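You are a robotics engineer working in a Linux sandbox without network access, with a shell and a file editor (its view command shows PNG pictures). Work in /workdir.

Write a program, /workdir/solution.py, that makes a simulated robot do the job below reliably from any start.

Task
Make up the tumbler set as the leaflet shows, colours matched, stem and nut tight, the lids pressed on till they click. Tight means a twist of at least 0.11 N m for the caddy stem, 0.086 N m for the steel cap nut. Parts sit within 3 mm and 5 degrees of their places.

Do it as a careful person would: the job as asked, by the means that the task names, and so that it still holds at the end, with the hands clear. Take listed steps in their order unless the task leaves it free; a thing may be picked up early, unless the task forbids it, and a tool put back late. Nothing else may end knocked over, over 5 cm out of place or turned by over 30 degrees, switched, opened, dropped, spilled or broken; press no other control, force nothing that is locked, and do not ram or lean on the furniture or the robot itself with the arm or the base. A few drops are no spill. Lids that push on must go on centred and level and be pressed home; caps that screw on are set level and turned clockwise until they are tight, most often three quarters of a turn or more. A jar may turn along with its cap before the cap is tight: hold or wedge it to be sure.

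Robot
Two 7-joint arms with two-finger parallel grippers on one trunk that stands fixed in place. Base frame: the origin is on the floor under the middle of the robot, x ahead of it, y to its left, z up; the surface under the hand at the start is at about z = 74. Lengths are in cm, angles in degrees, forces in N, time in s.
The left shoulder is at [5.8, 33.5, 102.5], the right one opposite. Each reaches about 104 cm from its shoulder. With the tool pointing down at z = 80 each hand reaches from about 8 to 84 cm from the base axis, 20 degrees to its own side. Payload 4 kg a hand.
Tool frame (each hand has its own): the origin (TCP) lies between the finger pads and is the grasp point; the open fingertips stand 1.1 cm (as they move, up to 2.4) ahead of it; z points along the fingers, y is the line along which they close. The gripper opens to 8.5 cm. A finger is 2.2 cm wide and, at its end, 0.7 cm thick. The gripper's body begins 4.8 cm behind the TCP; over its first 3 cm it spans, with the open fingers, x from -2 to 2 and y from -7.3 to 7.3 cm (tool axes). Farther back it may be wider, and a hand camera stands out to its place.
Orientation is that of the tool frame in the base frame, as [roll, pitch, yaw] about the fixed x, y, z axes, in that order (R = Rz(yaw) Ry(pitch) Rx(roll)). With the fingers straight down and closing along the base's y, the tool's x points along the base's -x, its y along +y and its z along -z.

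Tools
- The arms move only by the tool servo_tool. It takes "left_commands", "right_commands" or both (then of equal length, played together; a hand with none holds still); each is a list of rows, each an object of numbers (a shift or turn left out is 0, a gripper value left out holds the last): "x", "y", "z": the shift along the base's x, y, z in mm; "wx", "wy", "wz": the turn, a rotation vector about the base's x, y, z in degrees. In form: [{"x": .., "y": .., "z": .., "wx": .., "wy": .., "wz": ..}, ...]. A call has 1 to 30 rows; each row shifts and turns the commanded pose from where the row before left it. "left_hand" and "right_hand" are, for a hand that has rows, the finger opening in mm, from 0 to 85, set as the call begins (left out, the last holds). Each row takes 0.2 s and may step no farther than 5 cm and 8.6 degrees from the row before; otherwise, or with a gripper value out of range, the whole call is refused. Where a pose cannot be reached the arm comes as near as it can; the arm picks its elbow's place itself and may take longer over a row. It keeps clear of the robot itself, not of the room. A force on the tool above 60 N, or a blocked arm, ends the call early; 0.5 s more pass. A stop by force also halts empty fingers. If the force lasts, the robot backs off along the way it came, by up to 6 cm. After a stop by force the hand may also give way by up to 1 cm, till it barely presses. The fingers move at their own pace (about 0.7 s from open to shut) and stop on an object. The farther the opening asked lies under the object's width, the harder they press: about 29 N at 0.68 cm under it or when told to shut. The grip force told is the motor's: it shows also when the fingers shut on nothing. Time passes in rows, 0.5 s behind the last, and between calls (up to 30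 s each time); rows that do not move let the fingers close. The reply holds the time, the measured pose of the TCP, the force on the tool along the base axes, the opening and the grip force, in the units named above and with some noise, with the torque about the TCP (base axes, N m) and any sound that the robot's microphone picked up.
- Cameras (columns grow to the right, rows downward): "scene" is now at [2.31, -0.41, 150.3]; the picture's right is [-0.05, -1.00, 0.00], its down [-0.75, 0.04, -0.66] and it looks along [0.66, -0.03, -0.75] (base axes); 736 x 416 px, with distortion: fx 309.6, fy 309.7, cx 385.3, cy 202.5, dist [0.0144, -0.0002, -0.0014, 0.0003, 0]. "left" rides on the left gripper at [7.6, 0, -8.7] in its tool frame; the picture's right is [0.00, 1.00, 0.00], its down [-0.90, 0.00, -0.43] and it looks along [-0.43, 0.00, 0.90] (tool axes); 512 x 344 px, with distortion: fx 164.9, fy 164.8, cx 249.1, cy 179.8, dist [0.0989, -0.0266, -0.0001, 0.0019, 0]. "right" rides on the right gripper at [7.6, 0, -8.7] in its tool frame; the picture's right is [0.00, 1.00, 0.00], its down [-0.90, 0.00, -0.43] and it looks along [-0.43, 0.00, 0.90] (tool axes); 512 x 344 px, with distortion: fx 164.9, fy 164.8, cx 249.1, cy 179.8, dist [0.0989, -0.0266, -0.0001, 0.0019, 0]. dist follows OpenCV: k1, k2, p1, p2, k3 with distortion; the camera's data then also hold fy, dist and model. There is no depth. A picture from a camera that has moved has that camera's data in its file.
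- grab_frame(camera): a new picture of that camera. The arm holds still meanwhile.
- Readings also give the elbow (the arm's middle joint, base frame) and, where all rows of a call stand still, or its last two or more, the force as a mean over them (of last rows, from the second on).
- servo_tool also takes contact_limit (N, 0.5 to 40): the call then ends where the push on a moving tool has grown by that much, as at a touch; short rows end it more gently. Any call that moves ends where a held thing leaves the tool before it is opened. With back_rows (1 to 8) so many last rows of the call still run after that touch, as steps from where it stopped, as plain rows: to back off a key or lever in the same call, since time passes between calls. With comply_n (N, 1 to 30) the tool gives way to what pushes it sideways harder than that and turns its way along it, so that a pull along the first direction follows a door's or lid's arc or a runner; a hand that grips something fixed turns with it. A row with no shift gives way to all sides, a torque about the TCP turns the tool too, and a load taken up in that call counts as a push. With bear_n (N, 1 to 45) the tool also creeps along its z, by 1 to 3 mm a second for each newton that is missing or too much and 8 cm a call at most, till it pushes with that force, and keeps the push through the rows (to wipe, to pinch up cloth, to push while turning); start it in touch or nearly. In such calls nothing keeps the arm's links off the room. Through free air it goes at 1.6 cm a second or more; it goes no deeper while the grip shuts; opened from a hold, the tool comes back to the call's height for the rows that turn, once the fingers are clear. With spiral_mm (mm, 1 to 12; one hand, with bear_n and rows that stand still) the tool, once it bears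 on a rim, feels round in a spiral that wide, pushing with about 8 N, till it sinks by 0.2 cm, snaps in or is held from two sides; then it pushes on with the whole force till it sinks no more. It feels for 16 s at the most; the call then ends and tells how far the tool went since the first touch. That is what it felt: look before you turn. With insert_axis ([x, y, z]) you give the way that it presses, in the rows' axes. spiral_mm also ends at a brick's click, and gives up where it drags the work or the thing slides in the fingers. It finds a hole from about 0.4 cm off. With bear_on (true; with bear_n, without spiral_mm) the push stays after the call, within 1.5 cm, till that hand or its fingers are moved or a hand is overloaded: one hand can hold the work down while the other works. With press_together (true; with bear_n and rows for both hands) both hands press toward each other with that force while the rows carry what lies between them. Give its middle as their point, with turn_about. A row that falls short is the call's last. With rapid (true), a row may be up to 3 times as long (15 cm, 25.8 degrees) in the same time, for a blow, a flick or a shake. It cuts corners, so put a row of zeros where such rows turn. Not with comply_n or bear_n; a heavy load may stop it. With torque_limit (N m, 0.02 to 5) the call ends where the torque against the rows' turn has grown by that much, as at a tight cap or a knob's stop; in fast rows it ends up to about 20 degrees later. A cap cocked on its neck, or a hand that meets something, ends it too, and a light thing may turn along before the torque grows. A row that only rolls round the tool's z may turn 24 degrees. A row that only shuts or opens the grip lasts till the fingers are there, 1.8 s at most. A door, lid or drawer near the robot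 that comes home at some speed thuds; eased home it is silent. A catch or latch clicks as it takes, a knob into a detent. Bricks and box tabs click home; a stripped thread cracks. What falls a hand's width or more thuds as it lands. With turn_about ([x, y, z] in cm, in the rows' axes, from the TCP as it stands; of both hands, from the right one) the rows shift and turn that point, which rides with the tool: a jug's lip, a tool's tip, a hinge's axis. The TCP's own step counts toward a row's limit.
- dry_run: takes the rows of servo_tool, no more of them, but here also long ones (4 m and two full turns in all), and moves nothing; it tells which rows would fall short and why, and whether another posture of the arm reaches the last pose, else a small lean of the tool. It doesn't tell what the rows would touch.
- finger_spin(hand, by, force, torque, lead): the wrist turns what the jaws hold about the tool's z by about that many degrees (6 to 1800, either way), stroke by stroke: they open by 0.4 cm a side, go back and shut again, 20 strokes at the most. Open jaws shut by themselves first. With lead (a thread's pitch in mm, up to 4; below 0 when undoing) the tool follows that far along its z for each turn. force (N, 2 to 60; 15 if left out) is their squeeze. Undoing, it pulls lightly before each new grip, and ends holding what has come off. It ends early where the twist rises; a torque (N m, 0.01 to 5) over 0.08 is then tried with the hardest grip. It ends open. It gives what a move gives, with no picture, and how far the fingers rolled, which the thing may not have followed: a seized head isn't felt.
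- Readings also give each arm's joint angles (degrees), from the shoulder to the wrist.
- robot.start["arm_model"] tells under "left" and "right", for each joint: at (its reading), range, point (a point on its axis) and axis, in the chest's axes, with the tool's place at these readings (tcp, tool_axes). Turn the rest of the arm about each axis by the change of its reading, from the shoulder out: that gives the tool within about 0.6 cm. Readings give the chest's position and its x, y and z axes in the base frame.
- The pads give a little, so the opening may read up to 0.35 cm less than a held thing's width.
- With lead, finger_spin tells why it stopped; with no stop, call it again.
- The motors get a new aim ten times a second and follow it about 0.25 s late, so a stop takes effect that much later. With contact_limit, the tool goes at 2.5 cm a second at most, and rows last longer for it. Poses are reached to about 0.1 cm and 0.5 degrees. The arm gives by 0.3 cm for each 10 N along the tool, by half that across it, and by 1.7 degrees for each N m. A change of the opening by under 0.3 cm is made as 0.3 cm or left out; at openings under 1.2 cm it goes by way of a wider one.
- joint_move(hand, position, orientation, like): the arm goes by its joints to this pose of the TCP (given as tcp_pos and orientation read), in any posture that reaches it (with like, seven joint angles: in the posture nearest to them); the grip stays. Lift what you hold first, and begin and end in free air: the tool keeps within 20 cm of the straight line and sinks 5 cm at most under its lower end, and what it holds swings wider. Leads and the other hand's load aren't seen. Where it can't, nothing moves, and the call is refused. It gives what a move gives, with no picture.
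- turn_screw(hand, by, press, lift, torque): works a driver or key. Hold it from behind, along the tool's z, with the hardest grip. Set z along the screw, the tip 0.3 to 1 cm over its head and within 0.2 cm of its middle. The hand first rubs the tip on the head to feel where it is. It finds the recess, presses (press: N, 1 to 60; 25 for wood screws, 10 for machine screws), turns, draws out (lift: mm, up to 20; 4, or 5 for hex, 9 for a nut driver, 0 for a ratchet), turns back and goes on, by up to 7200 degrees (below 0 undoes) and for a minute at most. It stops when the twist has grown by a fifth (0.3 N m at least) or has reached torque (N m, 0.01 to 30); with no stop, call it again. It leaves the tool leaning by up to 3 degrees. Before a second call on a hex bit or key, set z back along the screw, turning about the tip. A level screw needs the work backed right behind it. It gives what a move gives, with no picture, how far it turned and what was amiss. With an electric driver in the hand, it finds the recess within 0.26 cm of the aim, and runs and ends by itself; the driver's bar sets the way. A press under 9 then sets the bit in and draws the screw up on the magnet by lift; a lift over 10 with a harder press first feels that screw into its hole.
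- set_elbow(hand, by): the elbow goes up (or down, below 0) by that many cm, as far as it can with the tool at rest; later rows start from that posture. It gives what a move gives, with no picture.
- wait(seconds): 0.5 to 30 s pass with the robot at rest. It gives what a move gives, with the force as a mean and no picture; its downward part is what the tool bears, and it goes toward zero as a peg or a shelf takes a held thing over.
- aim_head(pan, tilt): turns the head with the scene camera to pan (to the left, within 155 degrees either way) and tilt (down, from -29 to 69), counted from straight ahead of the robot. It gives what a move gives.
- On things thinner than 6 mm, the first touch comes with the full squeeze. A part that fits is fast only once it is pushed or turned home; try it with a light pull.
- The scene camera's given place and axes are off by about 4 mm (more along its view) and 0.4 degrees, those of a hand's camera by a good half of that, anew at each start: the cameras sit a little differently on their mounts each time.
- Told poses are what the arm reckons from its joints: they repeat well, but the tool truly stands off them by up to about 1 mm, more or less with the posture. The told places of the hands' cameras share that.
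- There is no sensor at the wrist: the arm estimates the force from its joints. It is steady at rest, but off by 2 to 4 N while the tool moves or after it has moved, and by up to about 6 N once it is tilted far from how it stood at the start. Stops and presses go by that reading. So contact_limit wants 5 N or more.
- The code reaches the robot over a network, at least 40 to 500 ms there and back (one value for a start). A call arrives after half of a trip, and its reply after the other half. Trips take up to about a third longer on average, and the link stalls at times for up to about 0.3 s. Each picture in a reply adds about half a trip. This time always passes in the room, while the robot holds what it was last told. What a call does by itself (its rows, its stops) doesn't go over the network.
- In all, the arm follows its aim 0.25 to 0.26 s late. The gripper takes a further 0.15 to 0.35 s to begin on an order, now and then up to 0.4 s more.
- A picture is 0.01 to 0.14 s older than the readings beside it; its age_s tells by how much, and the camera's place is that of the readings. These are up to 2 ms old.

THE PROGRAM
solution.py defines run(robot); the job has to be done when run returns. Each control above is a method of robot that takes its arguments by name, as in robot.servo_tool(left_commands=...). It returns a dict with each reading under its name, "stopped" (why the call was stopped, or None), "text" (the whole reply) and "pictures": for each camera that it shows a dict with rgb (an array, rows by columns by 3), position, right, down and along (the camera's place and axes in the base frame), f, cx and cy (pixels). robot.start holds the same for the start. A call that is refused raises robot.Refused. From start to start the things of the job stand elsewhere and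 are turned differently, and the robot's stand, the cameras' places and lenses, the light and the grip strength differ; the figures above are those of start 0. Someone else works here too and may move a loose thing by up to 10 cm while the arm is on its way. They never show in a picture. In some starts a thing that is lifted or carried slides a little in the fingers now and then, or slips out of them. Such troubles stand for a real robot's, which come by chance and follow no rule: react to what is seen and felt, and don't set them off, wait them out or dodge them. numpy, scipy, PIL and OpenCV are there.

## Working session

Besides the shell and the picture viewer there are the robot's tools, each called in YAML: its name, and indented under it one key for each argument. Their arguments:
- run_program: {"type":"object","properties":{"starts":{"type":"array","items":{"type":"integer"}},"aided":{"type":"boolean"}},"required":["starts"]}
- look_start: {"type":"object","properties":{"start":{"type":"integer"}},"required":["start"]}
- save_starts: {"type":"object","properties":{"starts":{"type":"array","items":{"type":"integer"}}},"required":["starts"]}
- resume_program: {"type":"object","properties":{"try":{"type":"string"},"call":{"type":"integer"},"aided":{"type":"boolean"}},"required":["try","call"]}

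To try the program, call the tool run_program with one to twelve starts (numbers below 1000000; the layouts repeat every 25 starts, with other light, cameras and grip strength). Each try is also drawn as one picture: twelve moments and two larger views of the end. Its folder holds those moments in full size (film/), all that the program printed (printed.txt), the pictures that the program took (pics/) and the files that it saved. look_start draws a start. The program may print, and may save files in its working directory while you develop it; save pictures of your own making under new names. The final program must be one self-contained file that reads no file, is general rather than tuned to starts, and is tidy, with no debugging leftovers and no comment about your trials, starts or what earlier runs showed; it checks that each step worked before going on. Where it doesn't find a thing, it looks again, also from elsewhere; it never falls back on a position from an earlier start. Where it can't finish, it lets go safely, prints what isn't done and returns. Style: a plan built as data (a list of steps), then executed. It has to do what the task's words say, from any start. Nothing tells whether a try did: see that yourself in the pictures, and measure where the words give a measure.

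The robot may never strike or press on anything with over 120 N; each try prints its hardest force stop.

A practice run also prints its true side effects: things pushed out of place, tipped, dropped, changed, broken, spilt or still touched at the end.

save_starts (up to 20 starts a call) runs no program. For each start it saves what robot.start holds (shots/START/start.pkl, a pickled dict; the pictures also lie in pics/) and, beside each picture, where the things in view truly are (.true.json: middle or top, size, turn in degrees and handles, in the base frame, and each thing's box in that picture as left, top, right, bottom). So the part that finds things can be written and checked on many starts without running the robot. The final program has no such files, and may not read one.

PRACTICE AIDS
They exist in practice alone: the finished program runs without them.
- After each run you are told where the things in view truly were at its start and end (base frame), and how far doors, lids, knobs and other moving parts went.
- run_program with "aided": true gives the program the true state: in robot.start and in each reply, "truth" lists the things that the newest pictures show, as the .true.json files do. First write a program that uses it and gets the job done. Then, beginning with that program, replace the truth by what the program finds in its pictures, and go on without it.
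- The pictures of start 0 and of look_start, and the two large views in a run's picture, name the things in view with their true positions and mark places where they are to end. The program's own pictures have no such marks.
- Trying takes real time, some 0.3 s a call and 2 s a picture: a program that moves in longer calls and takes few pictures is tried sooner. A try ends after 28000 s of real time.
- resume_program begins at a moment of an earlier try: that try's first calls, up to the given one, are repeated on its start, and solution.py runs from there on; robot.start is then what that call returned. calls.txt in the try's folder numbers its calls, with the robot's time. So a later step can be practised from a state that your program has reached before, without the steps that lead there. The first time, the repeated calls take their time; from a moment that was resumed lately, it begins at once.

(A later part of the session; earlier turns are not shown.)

```bash
cd /workdir && sed -n 860,1300p solution.py
```

```text
        against = (1 - colour_chart(view, part, [])) * (0.3 + 0.7 * view.unexplained(others))
        votes.append(cv2.GaussianBlur(colour_chart(view, part, others) - against, (0, 0), 1.5))

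    def depth(axes):
        return min(height, part.shape.height - height) * abs(axes[:, 2]) + min(part.shape.sections)[0] * flat(axes)

    def cover(middles, axes):
        frames, total = frames_along(axes).transpose(0, 2, 1), 0.0
        placed, facing = middles[:, None] + points @ frames, areas @ frames
        for view, vote in zip(views, votes):
            rays = view.eye - placed
            shown = np.maximum(np.sum(facing * rays, axis=2), 0) / np.linalg.norm(rays, axis=2) ** 3
            total += np.sum(shown * view.read(vote, placed), axis=1)
        return total

    axes = unit(random.normal(size=(6000, 3)) * np.array([[1, 1, 1], [1, 1, 0], [0.1, 0.1, 1]])[np.arange(6000) % 3])
    middles = around + random.normal(0, 1, axes.shape) * [1 + reach / 2, 1 + reach / 2, 0.7] + UP * depth(axes)[:, None]
    for scatter in (1.0, 0.7, 0.5, 0.35, 0.25, 0.18, 0.12, 0.08, 0.0):
        middles[:, 2] = np.clip(middles[:, 2], TABLE - 0.3 + depth(axes), around[2] + 3 + depth(axes))
        order = np.argsort(-cover(middles, axes))
        firsts = np.sort(np.unique(abs(axes[order] @ slants.T).argmax(axis=1), return_index=True)[1])
        best = np.repeat(order[np.r_[firsts[:12], :6]], 80) if scatter else order[firsts[:3]]
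        middles = middles[best] + random.normal(0, scatter, (len(best), 3))
        axes = unit(axes[best] + random.normal(0, 0.8 * scatter / reach, (len(best), 3)))
    return [Pose(middle - height * axis, frames_along(axis))
            for middle, along in zip(middles, axes) for axis in (along, -along)]


def poses_by_edges(views, part, place):
    """The few poses, either way round, in which a slender part that lies level across a place best meets edges."""
    slides, found = grid([0], steps(CADDY_HALF, 0.2), steps(6, 2), [0], [0], [0]), []
    for azimuth in range(0, 180, 2):
        pose = part.shape.resting(place, azimuth, 90)
        found.append(best_match(views, part, pose, slides, replace(STANDING, axes=pose.rot)))
    parts = [replace(part, pose=pose) for pose, _ in sorted(found, key=lambda entry: -entry[1])[:4]]
    return [pose for lying in parts for pose in (lying.pose, lying.flipped)]


def measure_near(views, part, pose, shift, swing, others):
    """The fit of a part's outline from a pose that may be off by about a shift and a swing, in any way."""
    random = np.random.default_rng(0)
    for scale in (0.5, 0.2):
        freedom = Freedom((shift, shift, shift, swing, swing, 0.001), pose.rot, UP * part.shape.height / 2)
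        pose = best_match(views, part, pose, random.normal(size=(1500, 6)) * freedom.spread * scale, freedom, others)[0]
    return measure(views, part, pose, freedom, others)


def measure_anyhow(views, part, poses, others):
    """The best fit of a part's outline from any of some rough poses."""
    half, fits = part.shape.height / 2, []
    for pose in poses:
        if part.shape.slender:
            slides = grid(steps(0.3, 0.1), steps(0.3, 0.1), steps(half * flat(pose.axis), 0.2), [0], [0], [0])
            pose = best_match(views, part, pose, slides, replace(STANDING, axes=pose.rot), others)[0]
        fits.append(measure_near(views, part, pose, 0.5, 25 / max(half, part.shape.radius), others))
    return max(fits, key=lambda fit: fit.points * (fit.support - 0.45))


def resting_fits(views, part, fit, room):
    """A free fit, marked down a little, and the fits of the ways in which the part may rest on the surfaces there."""
    pivot, azimuth, shape = UP * part.shape.height / 2, bearing_of(fit.pose.axis), part.shape
    middle, swings = fit.pose.place(pivot), range(0, 360, 180 if shape.slender else 30)
    place = np.r_[middle[:2], room.floor(middle[None], 0.0)]
    poses = [shape.resting(place, azimuth, tilt) for tilt in (0, 180)]
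    poses += [shape.resting(place, azimuth + swing, shape.lying) for swing in swings]
    poses = [pose for pose in poses if abs(pose.place(pivot) - middle)[2] < 0.9]
    if shape.slender and 70 < fit.pose.tilt < 110:
        bridging = (room.bedded(shape, middle, azimuth + swing) for swing in swings)
        poses += [pose for pose in bridging if abs(pose.tilt - shape.lying) > 1]
    freedom = replace(LYING_FLAT, pivot=pivot)
    resting = [measure(views, part, pose, freedom, room.things, 0.3) for pose in poses]
    return [replace(fit, support=fit.support - 0.08)] + resting


def at_rest(views, part, fit, room):
    """The fit of a part resting on the surfaces under it, or the free fit if that suits the views clearly better."""
    fits = resting_fits(views, part, fit, room)
    best = max(fits, key=lambda each: each.support * min(each.points / max(fit.points, 1) + 0.1, 1))
    return fit if best is fits[0] else best


def hole_shows(views, pose, shifts, others):
    """For each shift of a nut's pose, the evidence that its hole is there: a black spot in the middle of its foot."""
    points, evidence = pose.place(np.vstack([0 * UP, 0.62 * ring(8)])) + shifts[:, None], np.zeros(len(shifts))
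    for view in views:
        squarely = unit(pose.pos - view.eye) @ pose.axis
        if squarely > 0.2:
            bright = view.read(view.hsv[..., 2], points)
            contrast = 1 - bright[:, 0] / np.maximum(np.sort(bright[:, 1:], axis=1)[:, 1], 0.02)
            evidence += view.shows(points[:, 0], others) * min(squarely, 0.6) * (np.clip(contrast, 0, 0.6) - 0.25)
    return evidence


def shines(views, middles, others):
    """For each place of the nut's middle, the share of the views in which something shines white on it."""
    points = middles[:, None] + np.concatenate([0.68 * ring(8) - 0.4 * UP, 0.68 * ring(8), 0.38 * ring(8) + 0.6 * UP])
    return np.mean([view.read(view.highlights(), points).max(axis=1) * view.shows(middles + UP, others)
                    for view in views], axis=0)


def measure_nut(views, nut, places, others):
    """The best fit of the nut on any of the places, where it rests on its foot, its side or its dome.

    Its support counts the glint too, and is less in a pose that has proved wrong before.
    """
    def merit(fit):
        return fit.support * min(fit.points / 60, 1) + 0.6 * hole_shows(views, fit.pose, np.zeros((1, 3)), others)[0]

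    rests = [(0, 0), (0, 180), *grid(range(0, 360, 20), [90]), *grid(range(0, 360, 45), [155])]
    pivot, rough, fits = UP * nut.shape.height / 2, [], []
    shine = shines(views, places + pivot, others)
    places = places[shine > shine.max() - 0.5]
    for azimuth, tilt in rests:
        pose = nut.shape.resting(places[0], azimuth, tilt)
        scores = 0.6 * hole_shows(views, pose, places - places[0], others)
        for view in views:
            points, _, normals = view.edges(nut, pose, ())
            pixels = view.project(pose.place(points) + (places - places[0])[:, None])
            scores += view.edge_strength(pixels, normals).sum(axis=1) / max(len(points), 1) / len(views)
        rough.append((scores.max() + 0.1 * (tilt == 0), pose.shifted(places[scores.argmax()] - places[0])))
    for _, pose in sorted(rough, key=lambda entry: -entry[0])[:12]:
        rocking = Freedom((2, 2, 0.1, 8, 8, 0.001)) if pose.tilt > 120 else LYING_FLAT
        fit = measure(views, nut, pose, replace(rocking, pivot=pivot), others)
        doubts = sum(flat(wrong.pos - pose.pos) < 1 and angle_between(wrong.axis, pose.axis) < 25
                     for wrong in nut.misread)
        shine = shines(views, fit.pose.place([pivot]), others)[0]
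        fits.append(replace(fit, support=fit.support + 0.3 * shine - 0.2 - 0.1 * doubts))
    return max(fits, key=merit)


class StrawChart:
    """What speaks for a straw in a view: a white tip, the dark mouth in its end, and a thin grey tube."""

    def __init__(self, view, things):
        _, vivid, bright = view.hsv.transpose(2, 0, 1)
        table = view.read(view.hsv, grid(np.arange(46.0, 82), np.arange(-55.0, 50), [TABLE]))
        table = np.percentile(np.append(table[(table[:, 1] < 0.2) & (table[:, 2] > 0.4), 2], 1.0), 80)
        free = view.unexplained([thing for thing in things if thing.colour == "steel"])
        plain = view.unexplained([thing for thing in things if thing.colour != "steel"], 0.0)
        coloured, shade = 1 - cv2.dilate(plain, np.ones((5, 5))), np.log(bright + 0.1)
        light = np.clip((bright / table - 1.05 + 0.45 * coloured) / 0.2, 0, 1)
        white = light * np.clip((0.2 - vivid) / 0.06, 0, 1) * free
        rays = (cv2.line(np.zeros((15, 15), np.uint8), (7, 7), end, 1)
                for end in np.rint(7 + 7 * ring(8)[:, :2]).astype(int).tolist())
        rim = np.min([cv2.dilate(bright * (1 - vivid), ray) for ray in rays], axis=0)
        dark = np.clip((1 - bright / (rim + 0.01)) / 0.2 - 0.6, 0, 1)
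        mouth = dark * np.clip((rim / table - 0.65) / 0.2, 0, 1) * free
        self.view, self.depths, self.mouth = view, view.depths(things), cv2.GaussianBlur(mouth, (0, 0), 1.2)
        self.white = (white * np.maximum(view.on_table(), coloured)).astype(np.float32)
        self.shades = np.dstack([np.clip((0.36 - vivid) / 0.12, 0, 1) * free, shade, coloured]).astype(np.float32)

    def shows(self, points, margin):
        return self.view.read(self.depths, points) > np.linalg.norm(points - self.view.eye, axis=-1) - margin

    def spots(self, tips):
        """How much each place shows as a white spot, or as the tip of a standing straw; and whether it is in sight."""
        blobs = cv2.morphologyEx(self.white, cv2.MORPH_OPEN, np.ones((3, 3)))
        spots = cv2.GaussianBlur(blobs, (0, 0), 2.0) - 0.7 * cv2.GaussianBlur(blobs, (0, 0), 9.0)
        mouths = self.view.read(cv2.dilate(self.mouth, np.ones((5, 5))), tips + 1.3 * UP) * (tips[:, 2] > TABLE + 11)
        shown = self.shows(tips, 0.6)
        return np.maximum(self.view.read(spots, tips) * shown, mouths), shown

    def evidence(self, tips, axes):
        """For each place of the tip and way of the axis: how well tip and tube show, and their shares in sight."""
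        def read(chart, along, aside):
            offsets = (axes[:, None, None] * np.reshape(along, (-1, 1, 1))
                       + across[:, None, None] * np.reshape(aside, (-1, 1)))
            return self.view.read(chart, tips[:, None, None] + offsets)

        sight, stations = unit(self.view.eye - tips), -np.arange(1.9, STRAW_TIP, 0.9)
        across = unit(np.cross(axes, sight))
        shown = self.shows(tips[:, None] + axes[:, None] * np.r_[-1.0, 0, 1.0, stations][:, None], 1.3)
        tip_mask = np.array([[-0.7, 1, 1, -0.7]] * 3 + [[0, -0.9, -0.9, 0]]) / 6 * shown[:, [0, 1, 2, 2], None]
        tip = np.sum(read(self.white, [-1.0, 0, 1.0, 2.2], [-0.9, -0.35, 0.35, 0.9]) * tip_mask, axis=(1, 2))
        mouth = 0.7 * read(self.mouth, 1.3, 0)[:, 0, 0] * shown[:, 2] * (np.sum(axes * sight, axis=1) > 0.3)
        grey, shade, coloured = np.moveaxis(read(self.shades, stations, [-0.75, -0.2, 0, 0.2, 0.75]), -1, 0)
        flanks = shade[..., ::4] * grey[..., ::4] + shade[..., ::-4] * (1 - grey[..., ::4])
        ridge = np.sqrt(np.prod(shade[..., 1:4, None] - flanks[..., None, :], axis=-1).max(axis=2, initial=0.0))
        line = np.maximum(ridge / (ridge + 0.12) * grey[..., ::4].mean(axis=2), 0.7 * coloured[..., 2])
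        tube = np.mean(line * grey[..., 1:4].mean(axis=2) * shown[:, 3:], axis=1)
        return (np.maximum(tip, mouth), tube), (shown[:, :3].mean(axis=1), shown[:, 3:].mean(axis=1))


def pooled(opinions):
    """The mean of some views' (value, share in sight), in which what is hidden counts half."""
    value, shown = np.mean(opinions, axis=0)
    return 2 * value / (1 + shown)


def likely_tips(charts, place, others):
    """The points near a place, away from the steel among the other things, that look most like a straw's tip."""
    points = grid(steps(17, 0.35), steps(17, 0.35), np.arange(TABLE + 0.55, TABLE + 16.5, 0.35)) + place * [1, 1, 0]
    points = points[(points[:, 0] > TABLE_FRONT - 3) & (points[:, 0] < LEAFLET_FRONT - 0.5)]
    for other in others:
        if other.colour == "steel":
            points = points[np.linalg.norm(points - other.pose.place(UP * (other.shape.height - 1)), axis=1) > 2.2]
    points = points[np.argsort(-pooled([chart.spots(points) for chart in charts]))[:4000]]
    while len(points):
        yield points[0]
        points = points[np.linalg.norm(points - points[0], axis=1) > 1.3]


def measure_straw(views, straw, place, guess, room):
    """The best fit of a straw that rests near a place; its support counts the tip's and the tube's shades too.

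    For each likely tip, random poses that have their tip there are bred from the best so far.
    """
    def evidence(tips, axes):
        return pooled([chart.evidence(tips, axes) for chart in charts])

    random, charts, rough = np.random.default_rng(0), [StrawChart(view, room.things) for view in views], []
    for tip in islice(likely_tips(charts, place, room.things), 14):
        axes = unit(random.normal(size=(9000, 3)) * np.array([[1, 1, 1], [1, 1, 0.2]])[np.arange(9000) % 2])
        tips = tip + random.normal(0, 0.25, axes.shape)
        for scatter in (0.4, 0.3, 0.2, 0.12, 0.06, 0.0):
            resting, scores = room.bears(straw, tips - STRAW_TIP * axes, axes), np.zeros(len(axes))
            scores[resting] = evidence(tips[resting], axes[resting]).prod(axis=0)
            best = np.repeat(np.argsort(-scores)[:8], 50)
            tips = tips[best] + random.normal(0, scatter, (len(best), 3))
            axes = unit(axes[best] + random.normal(0, scatter / 10, (len(best), 3)))
        rough.append((-scores.max(), len(rough), Pose(tips[0] - STRAW_TIP * axes[0], frames_along(axes[0]))))
    fits = []
    for pose in [pose for *_, pose in sorted(rough)[:6]] + [guess]:
        for fit in resting_fits(views, straw, measure_near(views, straw, pose, 0.4, 2.5, room.things), room):
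            tip, tube = evidence(fit.pose.place([UP * STRAW_TIP]), fit.pose.axis[None])[:, 0]
            resting = room.bears(straw, fit.pose.pos[None], fit.pose.axis[None])[0]
            fits.append(replace(fit, support=fit.support + 0.75 * tip + 0.3 * tube - (0.35 if resting else 0.65)))
    return max(fits, key=lambda fit: fit.support * min(fit.points / 40 / len(views), 1))


def between_pads(part, tool, spread):
    """The freedom of a held part: along the pads, across them and along its axis, and in tilt about the TCP."""
    across = tool.rot[:, 1]
    axes = np.array([np.cross(across, part.pose.axis), across, part.pose.axis]).T
    return Freedom(spread + (0.001,), axes, UP * part.pose.local(tool.pos)[2])


def measure_foot(view, straw, lid):
    """The pose of a held straw, swung about the pads, in which it best covers the dull streak that it makes on a lid.

    The very end of the tube mirrors the lid, and so is not part of the streak.
    """
    def cover(pose):
        streak = pose.shifted(0.55 * pose.axis)
        hidden = straw.blocks(streak.local(points), streak.local(view.eye), 0.0)
        return votes[hidden].sum() - 0.3 * np.linalg.norm(pose.pos - straw.pose.pos)

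    across = steps(2, 0.08)
    spots = grid(across, across, [lid.shape.height])
    points, on_lid = lid.pose.place(spots), abs(flat(spots) - 1.3) < 0.7
    shades = view.read(view.smooth / view.balance + 1, points)
    shades = shades / shades.sum(axis=1, keepdims=True) - 1 / 3
    usual = np.median(shades[on_lid], axis=0)
    dull = on_lid * (1 - shades @ usual / (usual @ usual + 1e-6))
    votes = on_lid * (dull - np.maximum(maximum_filter(dull.reshape(len(across), -1), 13).ravel() / 2, 0.15))
    pose, freedom = straw.pose, between_pads(straw, view.hand[0], (0,) * 5)
    for scale in (1, 0.2):
        swings = scale * grid([0], [0], [0], steps(4, 0.5), steps(12, 1), [0])
        pose = max((freedom.apply(pose, swing) for swing in swings), key=cover)
    return pose


def end_facing(view, part):
    """The end of a part that a view looks at (1 for its top, -1 for its foot), its middle, and how squarely it does."""
    end = 1 if (view.eye - part.middle) @ part.pose.axis > 0 else -1
    middle = part.middle + end * part.pose.axis * part.shape.height / 2
    return end, middle, end * unit(view.eye - middle) @ part.pose.axis


def top_is_open(views, part, others):
    """The evidence that a cup's mouth is where its pose has it: a mouth is darker than its rim, a bottom is not."""
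    evidence, radius = 0.0, part.shape.radius
    inside = np.concatenate([ring(16) * share * radius for share in (0.2, 0.4, 0.55, 0.7)])
    for view in views:
        end, middle, squarely = end_facing(view, part)
        hollow, rim = (middle + points @ part.pose.rot.T for points in (inside, ring(32) * (radius - 0.2)))
        hollow, rim = (view.read(view.hsv[..., 2], points)[view.shows(points, others)] for points in (hollow, rim))
        if squarely > 0.25 and len(hollow) > 32 and len(rim) > 12:
            evidence += end * squarely ** 2 * np.clip(0.62 - np.percentile(hollow, 12) / np.median(rim), -0.3, 0.3)
    return evidence


def colour_share(view, part, others):
    """How much of the part's body, as far as that would show, has its colour; NaN if next to nothing would show."""
    height, points, areas = coloured_faces(part)
    points = part.pose.place(points + UP * height)
    facing = np.sum(areas @ part.pose.rot.T * unit(view.eye - points), axis=1)
    weights = np.maximum(facing, 0) * view.shows(points, others)
    if weights.sum() < 0.8:
        return math.nan
    return np.average(view.read(colour_chart(view, part, []), points), weights=weights)

# ----------------------------------------------------------------------------------------------
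# The arms
# ----------------------------------------------------------------------------------------------

UPPER_ARM, FOREARM, WRIST_TO_TCP = 42.08, 31.43, 31.0
LONGEST_REACH = 72.6
LEAST_WRIST_BEND, WIDEST_WRIST_BEND, WIDEST_WRIST_TWIST = 18.0, 110.0, 125.0
USUAL_SWIVEL = 45.0
OPEN = 8.5


def lean_of(hold):
    """How far the hand leans from the axis of a part that has this pose in the tool frame."""
    return math.degrees(math.atan2(-hold.axis[0], -hold.axis[2]))


@dataclass
class Stance:
    """A tool pose: the camera lies toward `azimuth`, the hand leans that way by `lean`, and sideways by `bank`."""
    pos: np.ndarray
    azimuth: float
    lean: float
    bank: float = 0.0

    @classmethod
    def of(cls, pose):
        jaws, rise = pose.rot[:, 1], pose.rot[2]
        return cls(pose.pos, *np.degrees(np.arctan2([jaws[0], -rise[0], -jaws[2]], [-jaws[1], -rise[2], flat(jaws)])))

    @classmethod
    def aimed(cls, point, ahead, azimuth, lean):
        """The stance that has a point on its axis, so far ahead of the TCP."""
        return cls(point - ahead * cls(point, azimuth, lean).pose.axis, azimuth, lean)

    @classmethod
    def holding(cls, hold, pose, azimuth):
        """The stance that puts a held part's foot on a pose, with its axis as nearly so as level jaws can."""
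        stance = cls(pose.pos, azimuth, wrap(lean_of(hold) + pose.tilt_toward(azimuth)))
        return stance.shifted(-stance.pose.rot @ hold.pos)

    @property
    def pose(self):
        angles = np.radians([self.azimuth, self.lean, self.bank])
        (cos_a, cos_l, cos_b), (sin_a, sin_l, sin_b) = np.cos(angles), np.sin(angles)
        out, side = np.array([cos_a, sin_a, 0.0]), np.array([sin_a, -cos_a, 0.0])
        up, jaws = UP * cos_b + side * sin_b, side * cos_b - UP * sin_b
        return Pose(self.pos, np.array([out * cos_l - up * sin_l, jaws, -out * sin_l - up * cos_l]).T)

    @property
    def values(self):
        return np.r_[self.pos, self.azimuth, self.lean, self.bank]

    def apart(self, other):
        """How unlike another stance it is, as a length."""
        change = self.values - other.values
        return np.linalg.norm(np.r_[change[:3], wrap(change[3:])] * STANCE_METRIC)

    def shifted(self, by):
        return replace(self, pos=self.pos + by)

    def raised(self, by):
        """Moved upward, square to the line on which the jaws close."""
        azimuth, bank = math.radians(self.azimuth), math.radians(self.bank)
        aside = np.array([math.sin(azimuth), -math.cos(azimuth), 0])
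        return self.shifted(by * (UP * math.cos(bank) + aside * math.sin(bank)))

    def line_to(self, other, stride):
        """Stances along the straight way to another, no more than `stride` and 8 degrees apart."""
        start, change = self.values, other.values - self.values
        count = math.ceil(max(np.linalg.norm(change[:3]) / stride, np.linalg.norm(change[3:]) / min(8, 4 * stride), 1))
        return [Stance(row[:3], *row[3:]) for row in np.linspace(start, start + change, count + 1)[1:]]


class Chain:
    """The kinematics of one arm."""

    def __init__(self, start, side):
        model, chest = start["arm_model"][side], np.array(start["chest position"], float)
        self.rest, self.limits = np.array(model["at"], float), np.array(model["range"], float)
        self.points, self.axes = np.array(model["point"]) + chest, unit(np.array(model["axis"], float))
        self.tool = Pose(np.array(model["tcp"]) + chest, np.array(model["tool_axes"], float).T)
        self.shoulder = self.points[1]
        self.outward = 1.0 if side == "left" else -1.0

    def forward(self, joints):
        """The tool's pose and the elbow's place at these joint angles, and how the tool moves with each joint."""
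        link, points, axes = Pose(np.zeros(3)), [], []
        for point, axis, rot in zip(self.points, self.axes, turn(self.axes * (joints - self.rest)[:, None])):
            points.append(link.place(point))
            axes.append(link.rot @ axis)
            link = link @ Pose(point - rot @ point, rot)
        tool = link @ self.tool
        return tool, points[3], np.vstack([np.cross(axes, tool.pos - np.array(points)).T / 100, np.transpose(axes)])

    def follow(self, joints, stances):
        """How many of the stances the arm gets through before a joint nears its end or the elbow strays."""
        lowest, highest = np.minimum(self.limits[:, 0] + 4, joints), np.maximum(self.limits[:, 1] - 4, joints)
        if joints[5] > 0:
            lowest[5] = min(joints[5], LEAST_WRIST_BEND - 6)
        for count, stance in enumerate(stances):
            goal = stance.pose
            for _ in range(5):
                tool, elbow, rates = self.forward(joints)
                miss = np.r_[(goal.pos - tool.pos) / 100, Rotation.from_matrix(goal.rot @ tool.rot.T).as_rotvec()]
                change = np.degrees(rates.T @ np.linalg.solve(rates @ rates.T + 1e-6 * np.eye(6), miss))
                joints = joints + change * min(1.0, 8 / max(abs(change).max(), 1e-9))
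                if abs(change).max() < 2:
                    break
            strayed = count > 8 and np.linalg.norm(elbow - self.posture(goal)[0]) > 14
            if strayed or abs(change).max() > 4 or np.any(joints < lowest - 0.5) or np.any(joints > highest + 0.5):
                return count
        return len(stances)

    def posture(self, pose):
        """Where the elbow and the wrist are at a tool pose, with the elbow swung outward as usual."""
        wrist = pose.pos - WRIST_TO_TCP * pose.axis
        span, line = np.linalg.norm(wrist - self.shoulder), unit(wrist - self.shoulder)
        along = (span ** 2 + UPPER_ARM ** 2 - FOREARM ** 2) / (2 * span)
        across = turn(-line * self.outward * USUAL_SWIVEL) @ unit(UP - line * line[2])
        return self.shoulder + along * line + math.sqrt(max(UPPER_ARM ** 2 - along ** 2, 0)) * across, wrist

    def ease(self, stance):
        """How far a stance lies within the arm's reach and the wrist's bend and twist, in cm; below zero it is out."""
        pose = stance.pose
        elbow, wrist = self.posture(pose)
        forearm, span = unit(wrist - elbow), np.linalg.norm(wrist - self.shoulder)
        bend = angle_between(forearm, pose.axis)
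        twist = angle_between(*(line - forearm * (line @ forearm) for line in (self.shoulder - elbow, pose.axis)))
        return min(LONGEST_REACH - span, span - 32, (WIDEST_WRIST_BEND - bend) / 2,
                   (bend - LEAST_WRIST_BEND) / 2, (WIDEST_WRIST_TWIST - twist) / 2)

    def roll(self, stance):
        """The angle of the last joint at a stance."""
        pose = stance.pose
        elbow, wrist = self.posture(pose)
        hinge = np.cross(wrist - elbow, pose.axis) @ pose.rot
        return math.degrees(math.atan2(-self.outward * hinge[0], -hinge[1]))


@dataclass
class Hand:
    """A gripper at an opening; `load` is the part that it holds, and `hold` that part's pose in the tool frame."""
    chain: Chain
    width: float
    load: Part = None
    hold: Pose = None


class Link:
```

```bash
cd /workdir && sed -n 1300,1720p solution.py
```

```text
class Link:
    """The robot's controls, with its newest readings."""

    def __init__(self, robot):
        self.robot, self.readings = robot, dict(robot.start)

    def call(self, control, **arguments):
        try:
            reply = getattr(self.robot, control)(**arguments)
        except self.robot.Refused as refusal:
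            raise Trouble(f"{control} was refused: {refusal}") from None
        self.readings.update(reply)
        return reply

    def picture(self, camera):
        return self.call("grab_frame", camera=camera)["pictures"][camera]


class Arm:
    """One arm with its gripper and camera."""

    def __init__(self, link, side):
        self.link, self.side = link, side
        self.chain = Chain(link.robot.start, side)
        self.aim = self.pose
        self.seat = self.pose.inverse() @ View(link.robot.start["pictures"][side]).told
        self.mount = self.balance = self.load = self.hold = self.held_width = None
        self.bumps = []

    def read(self, name):
        return np.array(self.link.readings[f"{self.side}_{name}"], float)

    @property
    def pose(self):
        rotation = Rotation.from_euler("xyz", self.read("orientation"), degrees=True)
        return Pose(self.read("tcp_pos"), rotation.as_matrix())

    @property
    def stance(self):
        return Stance.of(self.pose)

    @property
    def width(self):
        return float(self.read("width"))

    @property
    def hand(self):
        return Hand(self.chain, self.width, self.load, self.hold)

    @property
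    def flipped(self):
        """Whether the shoulder or the wrist is bent the other way round, where its joints soon come to their ends."""
        return self.read("joint angles")[[1, 5]].min() < 0

    def near_turn(self, stance):
        """The stance, with its azimuth counted the short way round from the present one."""
        now = Stance.of(self.aim).azimuth
        return replace(stance, azimuth=now + wrap(stance.azimuth - now))

    def servo(self, rows, **options):
        """Send rows to the arm, and notice if what it holds has left the fingers."""
        reply = self.link.call("servo_tool", **{f"{self.side}_commands": rows}, **options)
        if reply["stopped"] or "bear_n" in options:
            self.aim = self.pose
        if self.load and ("left the tool" in reply["text"] or self.width < self.held_width - 0.7):
            part, self.load = self.load, None
            part.pose = self.pose @ self.hold
            part.lose()
            raise Trouble(f"the {part.name} slipped out of the fingers")
        return reply

    def play(self, stances, **options):
        """Send the tool through the stances, one row each; returns the last reply."""
        stances = Stance.of(self.aim).line_to(self.near_turn(stances[0]), 4.0) + stances[1:]
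        for first in range(0, len(stances), 30):
            rows = []
            for stance in stances[first:first + 30]:
                goal = stance.pose
                twist = Rotation.from_matrix(goal.rot @ self.aim.rot.T).as_rotvec(degrees=True)
                values = np.round(np.r_[10 * (goal.pos - self.aim.pos), twist], 4)
                rows.append(dict(zip(("x", "y", "z", "wx", "wy", "wz"), values.tolist())))
                self.aim = goal
            reply = self.servo(rows, **options)
            if reply["stopped"] or np.linalg.norm(self.pose.pos - self.aim.pos) > 1.5:
                self.aim = self.pose
                break
        return reply

    def sweep(self, corners):
        """Go through free air from corner to corner, putting the elbow back in its place whenever it strays.

        If the hand does not get through, it goes back a little; from then on it feels its way near that place.
        """
        stride = 3.5 if not self.load else 1.5 if self.load.studied else 2.5
        stances = [stance for pair in zip(corners, corners[1:])
                   for stance in pair[0].line_to(pair[1], stride) + [pair[1]]]
        while stances:
            self.tidy_elbow()
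            count = min(max(self.chain.follow(self.read("joint angles"), stances), 2), len(stances))
            leg, stances = [Stance.of(self.aim)] + stances[:count], stances[count:]
            wary = any(np.linalg.norm(stance.pos - bump.pos) < 12 for stance in leg for bump in self.bumps)
            stopped = self.play(leg[1:], **({"contact_limit": 14} if wary else {}))["stopped"]
            if stopped or np.linalg.norm(self.pose.pos - leg[-1].pos) > 1.5:
                self.bumps.append(self.stance)
                reached = np.argmin([self.stance.apart(stance) for stance in leg])
                self.play(leg[:max(reached, 1)][:-3:-1], contact_limit=20)
                raise Blocked(f"the {self.side} hand did not get through: {stopped or 'it fell short'}")
        self.tidy_elbow()

    def glide(self, goal, stride=2.0, **options):
        """Move straight to a stance."""
        return self.play(Stance.of(self.aim).line_to(self.near_turn(goal), stride), **options)

    def stay(self, rows, **options):
        """Rows that stand still."""
        return self.servo([{"x": 0.0}] * rows, **options)

    def spin(self, by, **options):
        """Turn the tool about the upright through its TCP; above zero is anticlockwise from above."""
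        count = math.ceil(abs(by) / 8)
        for first in range(0, count, 30):
            if self.servo([{"wz": float(by / count)}] * min(30, count - first), **options)["stopped"]:
                break
        self.aim = self.pose

    def rise(self, by):
        """Go straight up, also after a press, which leaves the arm's own aim lower than the tool."""
        goal = Stance.of(self.aim).raised(by)
        self.glide(goal, 0.8)
        self.aim = self.pose
        if self.aim.pos[2] < goal.pos[2] - 0.3:
            self.glide(goal, 0.8)

    def settle(self, goal, within=0.06):
        """Come to rest on a stance in free air, as exactly as the joints allow."""
        for _ in range(3):
            goal = self.near_turn(goal)
            self.play(Stance.of(self.aim).line_to(goal, 1.5) + [goal] * 3)
            if np.linalg.norm(self.pose.pos - goal.pos) < within:
                return
            self.aim = self.pose
        if np.linalg.norm(self.pose.pos - goal.pos) > 0.5:
            raise Trouble(f"the {self.side} hand does not get to its place")

    def jaws(self, width):
        """Set the opening and wait for the fingers."""
        for _ in range(2):
            if not self.stay(1, **{f"{self.side}_hand": float(np.clip(10 * width, 0, 85))})["stopped"]:
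                break

    def swing_to(self, stance, joints):
        """Go by the joints to a stance, in the posture nearest to the given one."""
        orientation = Rotation.from_matrix(stance.pose.rot).as_euler("xyz", degrees=True)
        self.link.call("joint_move", hand=self.side, position=stance.pos.tolist(), orientation=orientation.tolist(),
                       like=[float(angle) for angle in joints])
        self.aim = self.pose

    def tidy_elbow(self):
        rise = self.chain.posture(self.pose)[0][2] - self.read("elbow")[2]
        if abs(rise) > 3.0:
            self.link.call("set_elbow", hand=self.side, by=float(rise))
            self.aim = self.pose

    def look(self):
        view = View(self.link.picture(self.side), self.mount, balance=self.balance)
        view.hand = (view.told @ self.seat.inverse(), self.width)
        if self.load:
            self.load.pose = view.hand[0] @ self.hold
        return view


# ----------------------------------------------------------------------------------------------
# Keeping clear of things
# ----------------------------------------------------------------------------------------------

LEAFLET = (grid([LEAFLET_FRONT], np.arange(-24.0, 22, 2), np.arange(2.0, 36, 2)) @ [[1, 0, 0], [0, 1, 0], [0.3, 0, 1]]
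           + UP * TABLE)
WIDE_BERTH = 1.8
STANCE_METRIC = np.array([1, 1, 1, 0.12, 0.25, 0.25])


class Room:
    """What a hand has to keep clear of: points on the things that stand about, and the surfaces under them."""

    def __init__(self, things, trays, caddy):
        self.things, self.trays, self.caddy = things, trays, caddy
        rims = [tray.place(square_outline(TRAY_HALF, 0.8)) for tray in trays]
        self.points = np.concatenate([thing.skin() for thing in things] + rims + [LEAFLET])

    def floor(self, places, margin=0.3):
        """The height of the surface under each place, with the caddy taken to be wider by a margin."""
        heights = floor_at(places, self.trays)
        if self.caddy.pose:
            local = self.caddy.pose.local(places)
            heights[abs(local[:, :2]).max(axis=1) < CADDY_HALF + margin] = CADDY_TOP
            heights[flat(abs(local) - WELLS[0]) < WELL_RADIUS - 0.3] = CADDY_TOP - WELL_DEPTH
        return heights

    def bedded(self, shape, middle, azimuth):
        """The pose in which a slender shape lies across the surfaces and rims at a place, toward an azimuth."""
        half, way, slopes = shape.height / 2, turn(UP * azimuth)[:, 0], steps(0.3, 0.004)
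        radii, along = np.array([(radius, z - half) for radius, *ends in shape.sections
                                 for z in np.linspace(*ends, 40)]).T
        places = middle + way * along[:, None]
        heights = self.floor(places, 0.0)
        for tray in self.trays:
            heights[abs(np.min(TRAY_HALF - abs(tray.local(places)[:, :2]), axis=1)) < 0.3] = TRAY_RIM
        rises = np.max(heights + radii - slopes[:, None] * along, axis=1)
        axis = unit(way + UP * slopes[rises.argmin()])
        return Pose(np.r_[middle[:2], rises.min()] - half * axis, frames_along(axis))

    def hand_gap(self, stance, width):
        """How far the hand is from the nearest thing (3 at most), and how high above the surface under it."""
        pose, boxes = stance.pose, hand_boxes(width)
        points = pose.local(self.points)
        points = points[np.all((points > boxes.min(axis=(0, 1)) - 3) & (points < boxes.max(axis=(0, 1)) + 3), axis=1)]
        outside = np.maximum(np.maximum(boxes[:, 0] - points[:, None], points[:, None] - boxes[:, 1]), 0)
        corners = pose.place(hand_corners(width))
        return np.linalg.norm(outside, axis=2).min(initial=3.0), np.min(corners[:, 2] - self.floor(corners))

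    def part_gap(self, part):
        """How far a part is from the nearest thing or surface."""
        points = part.pose.local(self.points)
        gaps = [np.hypot(np.maximum(flat(points) - radius, 0),
                         np.maximum(abs(points[:, 2] - (top + bottom) / 2) - (top - bottom) / 2, 0)).min()
                for radius, bottom, top in part.shape.sections]
        rims = np.concatenate(part.hulls(0))
        return min(*gaps, np.min(rims[:, 2] - self.floor(rims)))

    def admits(self, part, views):
        """Whether a part can be where it was measured: over the table, not sunk into it, and largely in view."""
        keel = np.array([part.pose.place(UP * z) - UP * radius * flat(part.pose.axis)
                         for radius, *ends in part.shape.sections for z in np.linspace(*ends, 8)])
        shown = np.concatenate([view.shows(part.skin(), self.things) for view in views])
        sunk = np.max(self.floor(keel, -0.6) - keel[:, 2])
        return TABLE_FRONT - 2 < part.middle[0] < LEAFLET_FRONT + 1 and sunk < 0.55 and shown.mean() > 0.35

    def bears(self, part, feet, axes):
        """For each foot place and axis, whether a slender part would rest there: upright, or held up on both halves.

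        What runs along the foot of the leaflet is its border.
        """
        along = np.linspace(0.2, part.shape.height - 0.2, 17)[:, None]
        stations = (feet[:, None] + axes[:, None] * along).reshape(-1, 3)
        free = (stations[:, 2] > self.floor(stations, -0.5) - 0.1) & (stations[:, 0] < LEAFLET_FRONT)
        nearest = KDTree(self.points).query(stations, distance_upper_bound=1.1)[0]
        held = ((stations[:, 2] < self.floor(stations) + 1.0) | (nearest < 1.1)).reshape(-1, 17)
        return (free.reshape(-1, 17).all(axis=1) & (stations[8::17, 0] < LEAFLET_FRONT - 2)
                & held[:, :9].any(axis=1) & (held[:, 8:].any(axis=1) | (axes[:, 2] > 0.98)))

    def gap(self, hand, stance):
        """How far a hand, with what it holds, would be from everything."""
        gaps = self.hand_gap(stance, hand.width)
        return min(*gaps, self.part_gap(replace(hand.load, pose=stance.pose @ hand.hold)) if hand.load else 3.0)

    def in_sight(self, points, eye):
        """The share of the points that nothing hides from the eye."""
        return 1 - np.mean(np.any([thing.blocks(thing.pose.local(points), thing.pose.local(eye), 0.0)
                                   for thing in self.things], axis=0))

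    def route(self, hand, start, goal):
        """The corners of a free way between two stances, or None.

        An empty hand likes to travel high; a loaded one keeps low and over the table, where a fall does least harm. The
        berth widens away from the ends; more slowly, if a load is not to be got out of a narrow place otherwise.
        """
        chain = hand.chain
        swing = chain.outward * (chain.roll(start) - chain.roll(goal))
        ends = (start, replace(goal, azimuth=start.azimuth + swing + wrap(goal.azimuth - start.azimuth - swing)))
        gaps = [self.gap(hand, end) for end in ends]
        least_ease = min(0.0, chain.ease(start) - 0.1)
        nearest = min(TABLE_FRONT + 3.5, start.pos[0] - 0.5, goal.pos[0] - 0.5) if hand.load else 35.0

        def free(stance):
            apart = [np.linalg.norm((stance.values - end.values) * STANCE_METRIC) for end in ends]
            berth = min(WIDE_BERTH, *(gap - 0.2 + widening * way for gap, way in zip(gaps, apart)))
            return (stance.pos[0] > nearest and chain.ease(stance) > least_ease
                    and (abs(chain.roll(stance)) < 168 or apart[0] < 1.5) and self.gap(hand, stance) > berth)

        def burden(stance):
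            strain = 1 + 0.2 * max(2 - chain.ease(stance), 0)
            if hand.load:
                return strain + 0.04 * (stance.pos[2] - TABLE) + 0.15 * max(TABLE_FRONT + 9 - stance.pos[0], 0)
            return strain + 0.15 * max(92 - stance.pos[2], 0)

        def passable(first, second):
            return all(map(free, middle_first(stances[first].line_to(stances[second], 1.2))))

        for count, spread, widening in ((250, 8, 0.08), (900, 14, 0.08), (500, 8, 0.015)):
            if widening < 0.08 and not (hand.load and gaps[0] < 1.5):
                break
            stances = list(ends) + [stance for stance in waypoints(*ends, count, spread) if free(stance)]
            places = np.array([stance.values for stance in stances]) * STANCE_METRIC
            burdens = np.array([burden(stance) for stance in stances])
            lengths = np.linalg.norm(places - places[:, None], axis=2)
            order = cheapest_way(lengths * (burdens + burdens[:, None]) / 2 + 2, passable)
            if order:
                return [stances[index] for index in order]
        return None


def waypoints(start, goal, count, spread):
    """Stances that a way may pass: straight above its ends, and scattered about and above the line between them."""
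    random = np.random.default_rng(0)
    shares = np.clip(random.uniform(-0.4, 1.4, (count, 1)) + random.normal(0, 0.25, (count, 2)), 0, 1)
    values = start.values + shares[:, [0, 0, 0, 1, 1, 1]] * (goal.values - start.values)
    scatter = random.normal(size=(count, 6)) * [1, 0.7, 1.6, 2, 0, 0] * random.uniform(1, spread, (count, 1))
    scatter[:, 2] = abs(scatter[:, 2])
    values[:, 4:] *= random.choice([1, 1, 0.5, 0], (count, 1))
    return [end.raised(rise) for end in (start, goal) for rise in (2, 4, 7, 10, 14, 19)] + [
        Stance(row[:3], *row[3:]) for row in values + scatter]


def middle_first(items):
    """The items in an order that samples the whole list early."""
    return [items[index - 1] for index in sorted(range(1, len(items) + 1), key=lambda index: -(index & -index))]


def cheapest_way(costs, passable):
    """A cheap chain of points from point 0 to point 1 whose links are passable, or None."""
    passable = cache(passable)
    near = costs <= np.sort(costs, axis=1)[:, :14].max(axis=1)
    near[:2] = True
    links = np.where(near | near.T, costs, np.inf)
    while True:
        total, before = dijkstra(links, indices=1, return_predecessors=True)
        if not np.isfinite(total[0]):
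            return None
        order = [0]
        while order[-1] != 1:
            order.append(int(before[order[-1]]))
        blocked = next((link for link in zip(order, order[1:]) if not passable(*link)), None)
        if blocked is None:
            break
        links[blocked] = links[blocked[::-1]] = np.inf
    for index in range(len(order) - 2, 0, -1):
        first, middle, last = order[index - 1:index + 2]
        if costs[first, last] < costs[first, middle] + costs[middle, last] and passable(first, last):
            del order[index]
    return order


# ----------------------------------------------------------------------------------------------
# What is known of the table
# ----------------------------------------------------------------------------------------------

class Bench:
    """The caddy, the trays and the parts, where they were last seen; a part that is not found has no pose."""

    def __init__(self):
        self.caddy, self.trays = Caddy(None), {}
        self.parts = [Part(kind, colour) for kind in ("tumbler", "boot", "lid") for colour in COLOURS]
        self.parts += [Part("stem", "wood"), Part("grip", "brown")] + [Part("holder", "wood") for _ in COLOURS]
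        self.parts += [Part("straw", "steel") for _ in COLOURS] + [Part("nut", "steel"), Part("pin", "steel")]

    def of_kind(self, kind):
        return [part for part in self.parts if part.kind == kind]

    def part(self, kind, colour=None):
        return next(part for part in self.of_kind(kind) if colour in (None, part.colour))

    def things(self, *but):
        return [thing for thing in [self.caddy] + self.parts if thing.pose is not None and thing not in but]

    def loose(self, *but):
        """The parts that stand or lie about."""
        return self.things(self.caddy, *self.caddy.parts, *but)

    def lost(self):
        return [part for part in self.parts if part.pose is None and part.last_seen is not None]

    def coloured(self):
        """Everything that accounts for some colour in a picture."""
        rims = [Band("wood", tray.place(square_outline(TRAY_HALF, 0.8)), TRAY_RIM - TABLE)
                for tray in self.trays.values()]
        return self.things() + self.caddy.bands + rims

    def room(self, *but):
        return Room(self.things(*but), list(self.trays.values()), self.caddy)

    def fill_stands(self):
        """As the kit comes, a straw stands in each holder and the stem on a pin."""
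        for straw, holder in zip(self.of_kind("straw"), self.of_kind("holder")):
            straw.pose = holder.pose
        self.part("pin").pose = self.part("stem").pose

    def place_holders(self, view):
        """Put the row of holders on the tray where most of it shows; the straws that stand in them go along."""
        holders, trays = self.of_kind("holder"), list(self.trays.values())
        straws = [straw for straw in self.loose() if straw.kind == "straw"]
        others = self.things(*holders, *straws)
        for places in (tray.place(HOLDER_ROW) for tray in trays):
            scores = [spot(view, holders[0], trays, others, place)[1] for place in places]
            if sum(score > 0.55 for score in scores) >= 2:
                stands = [(straw, holder) for straw, holder in product(straws, holders)
                          if holder.pose and flat(straw.pose.pos - holder.pose.pos) < 1 and straw.pose.tilt < 15]
                for holder, place in zip(holders, places):
                    holder.pose = Pose(place)
                for straw, holder in stands:
                    straw.pose = holder.pose

    def search(self, view):
        """Look anywhere in a view for the coloured parts that have not been seen yet."""
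        unseen = [part for part in self.parts if part.pose is None and part.last_seen is None and part.colour in TINTS]
        spot_all(view, unseen, list(self.trays.values()), self.things())

    def glinting(self, view):
        """The pose in which the nut seems to stand, or None."""
        pose, score = spot(view, self.part("nut"), list(self.trays.values()), self.things())
        return pose if score > 0.8 else None

    def patches(self, view, part):
        """The places that have much of the part's colour to spare, those near where it was last seen first."""
        places = grid(*WORK_AREA, [TRAY_RIM])
        chart = from_above(view, colour_chart(view, part, self.coloured()), TRAY_RIM + 0.5)
        amount = cv2.GaussianBlur(chart, (0, 0), 1.0 + part.shape.radius).ravel()
        amount *= (places[:, 0] < LEAFLET_FRONT) & (abs(places[:, 1] - self.caddy.pose.pos[1]) < TABLE_HALF - 5)
        if part.last_seen is not None:
            amount *= 1 - flat(places - part.last_seen) / 80
        while amount.max() > 0.25:
            place = places[amount.argmax()]
```

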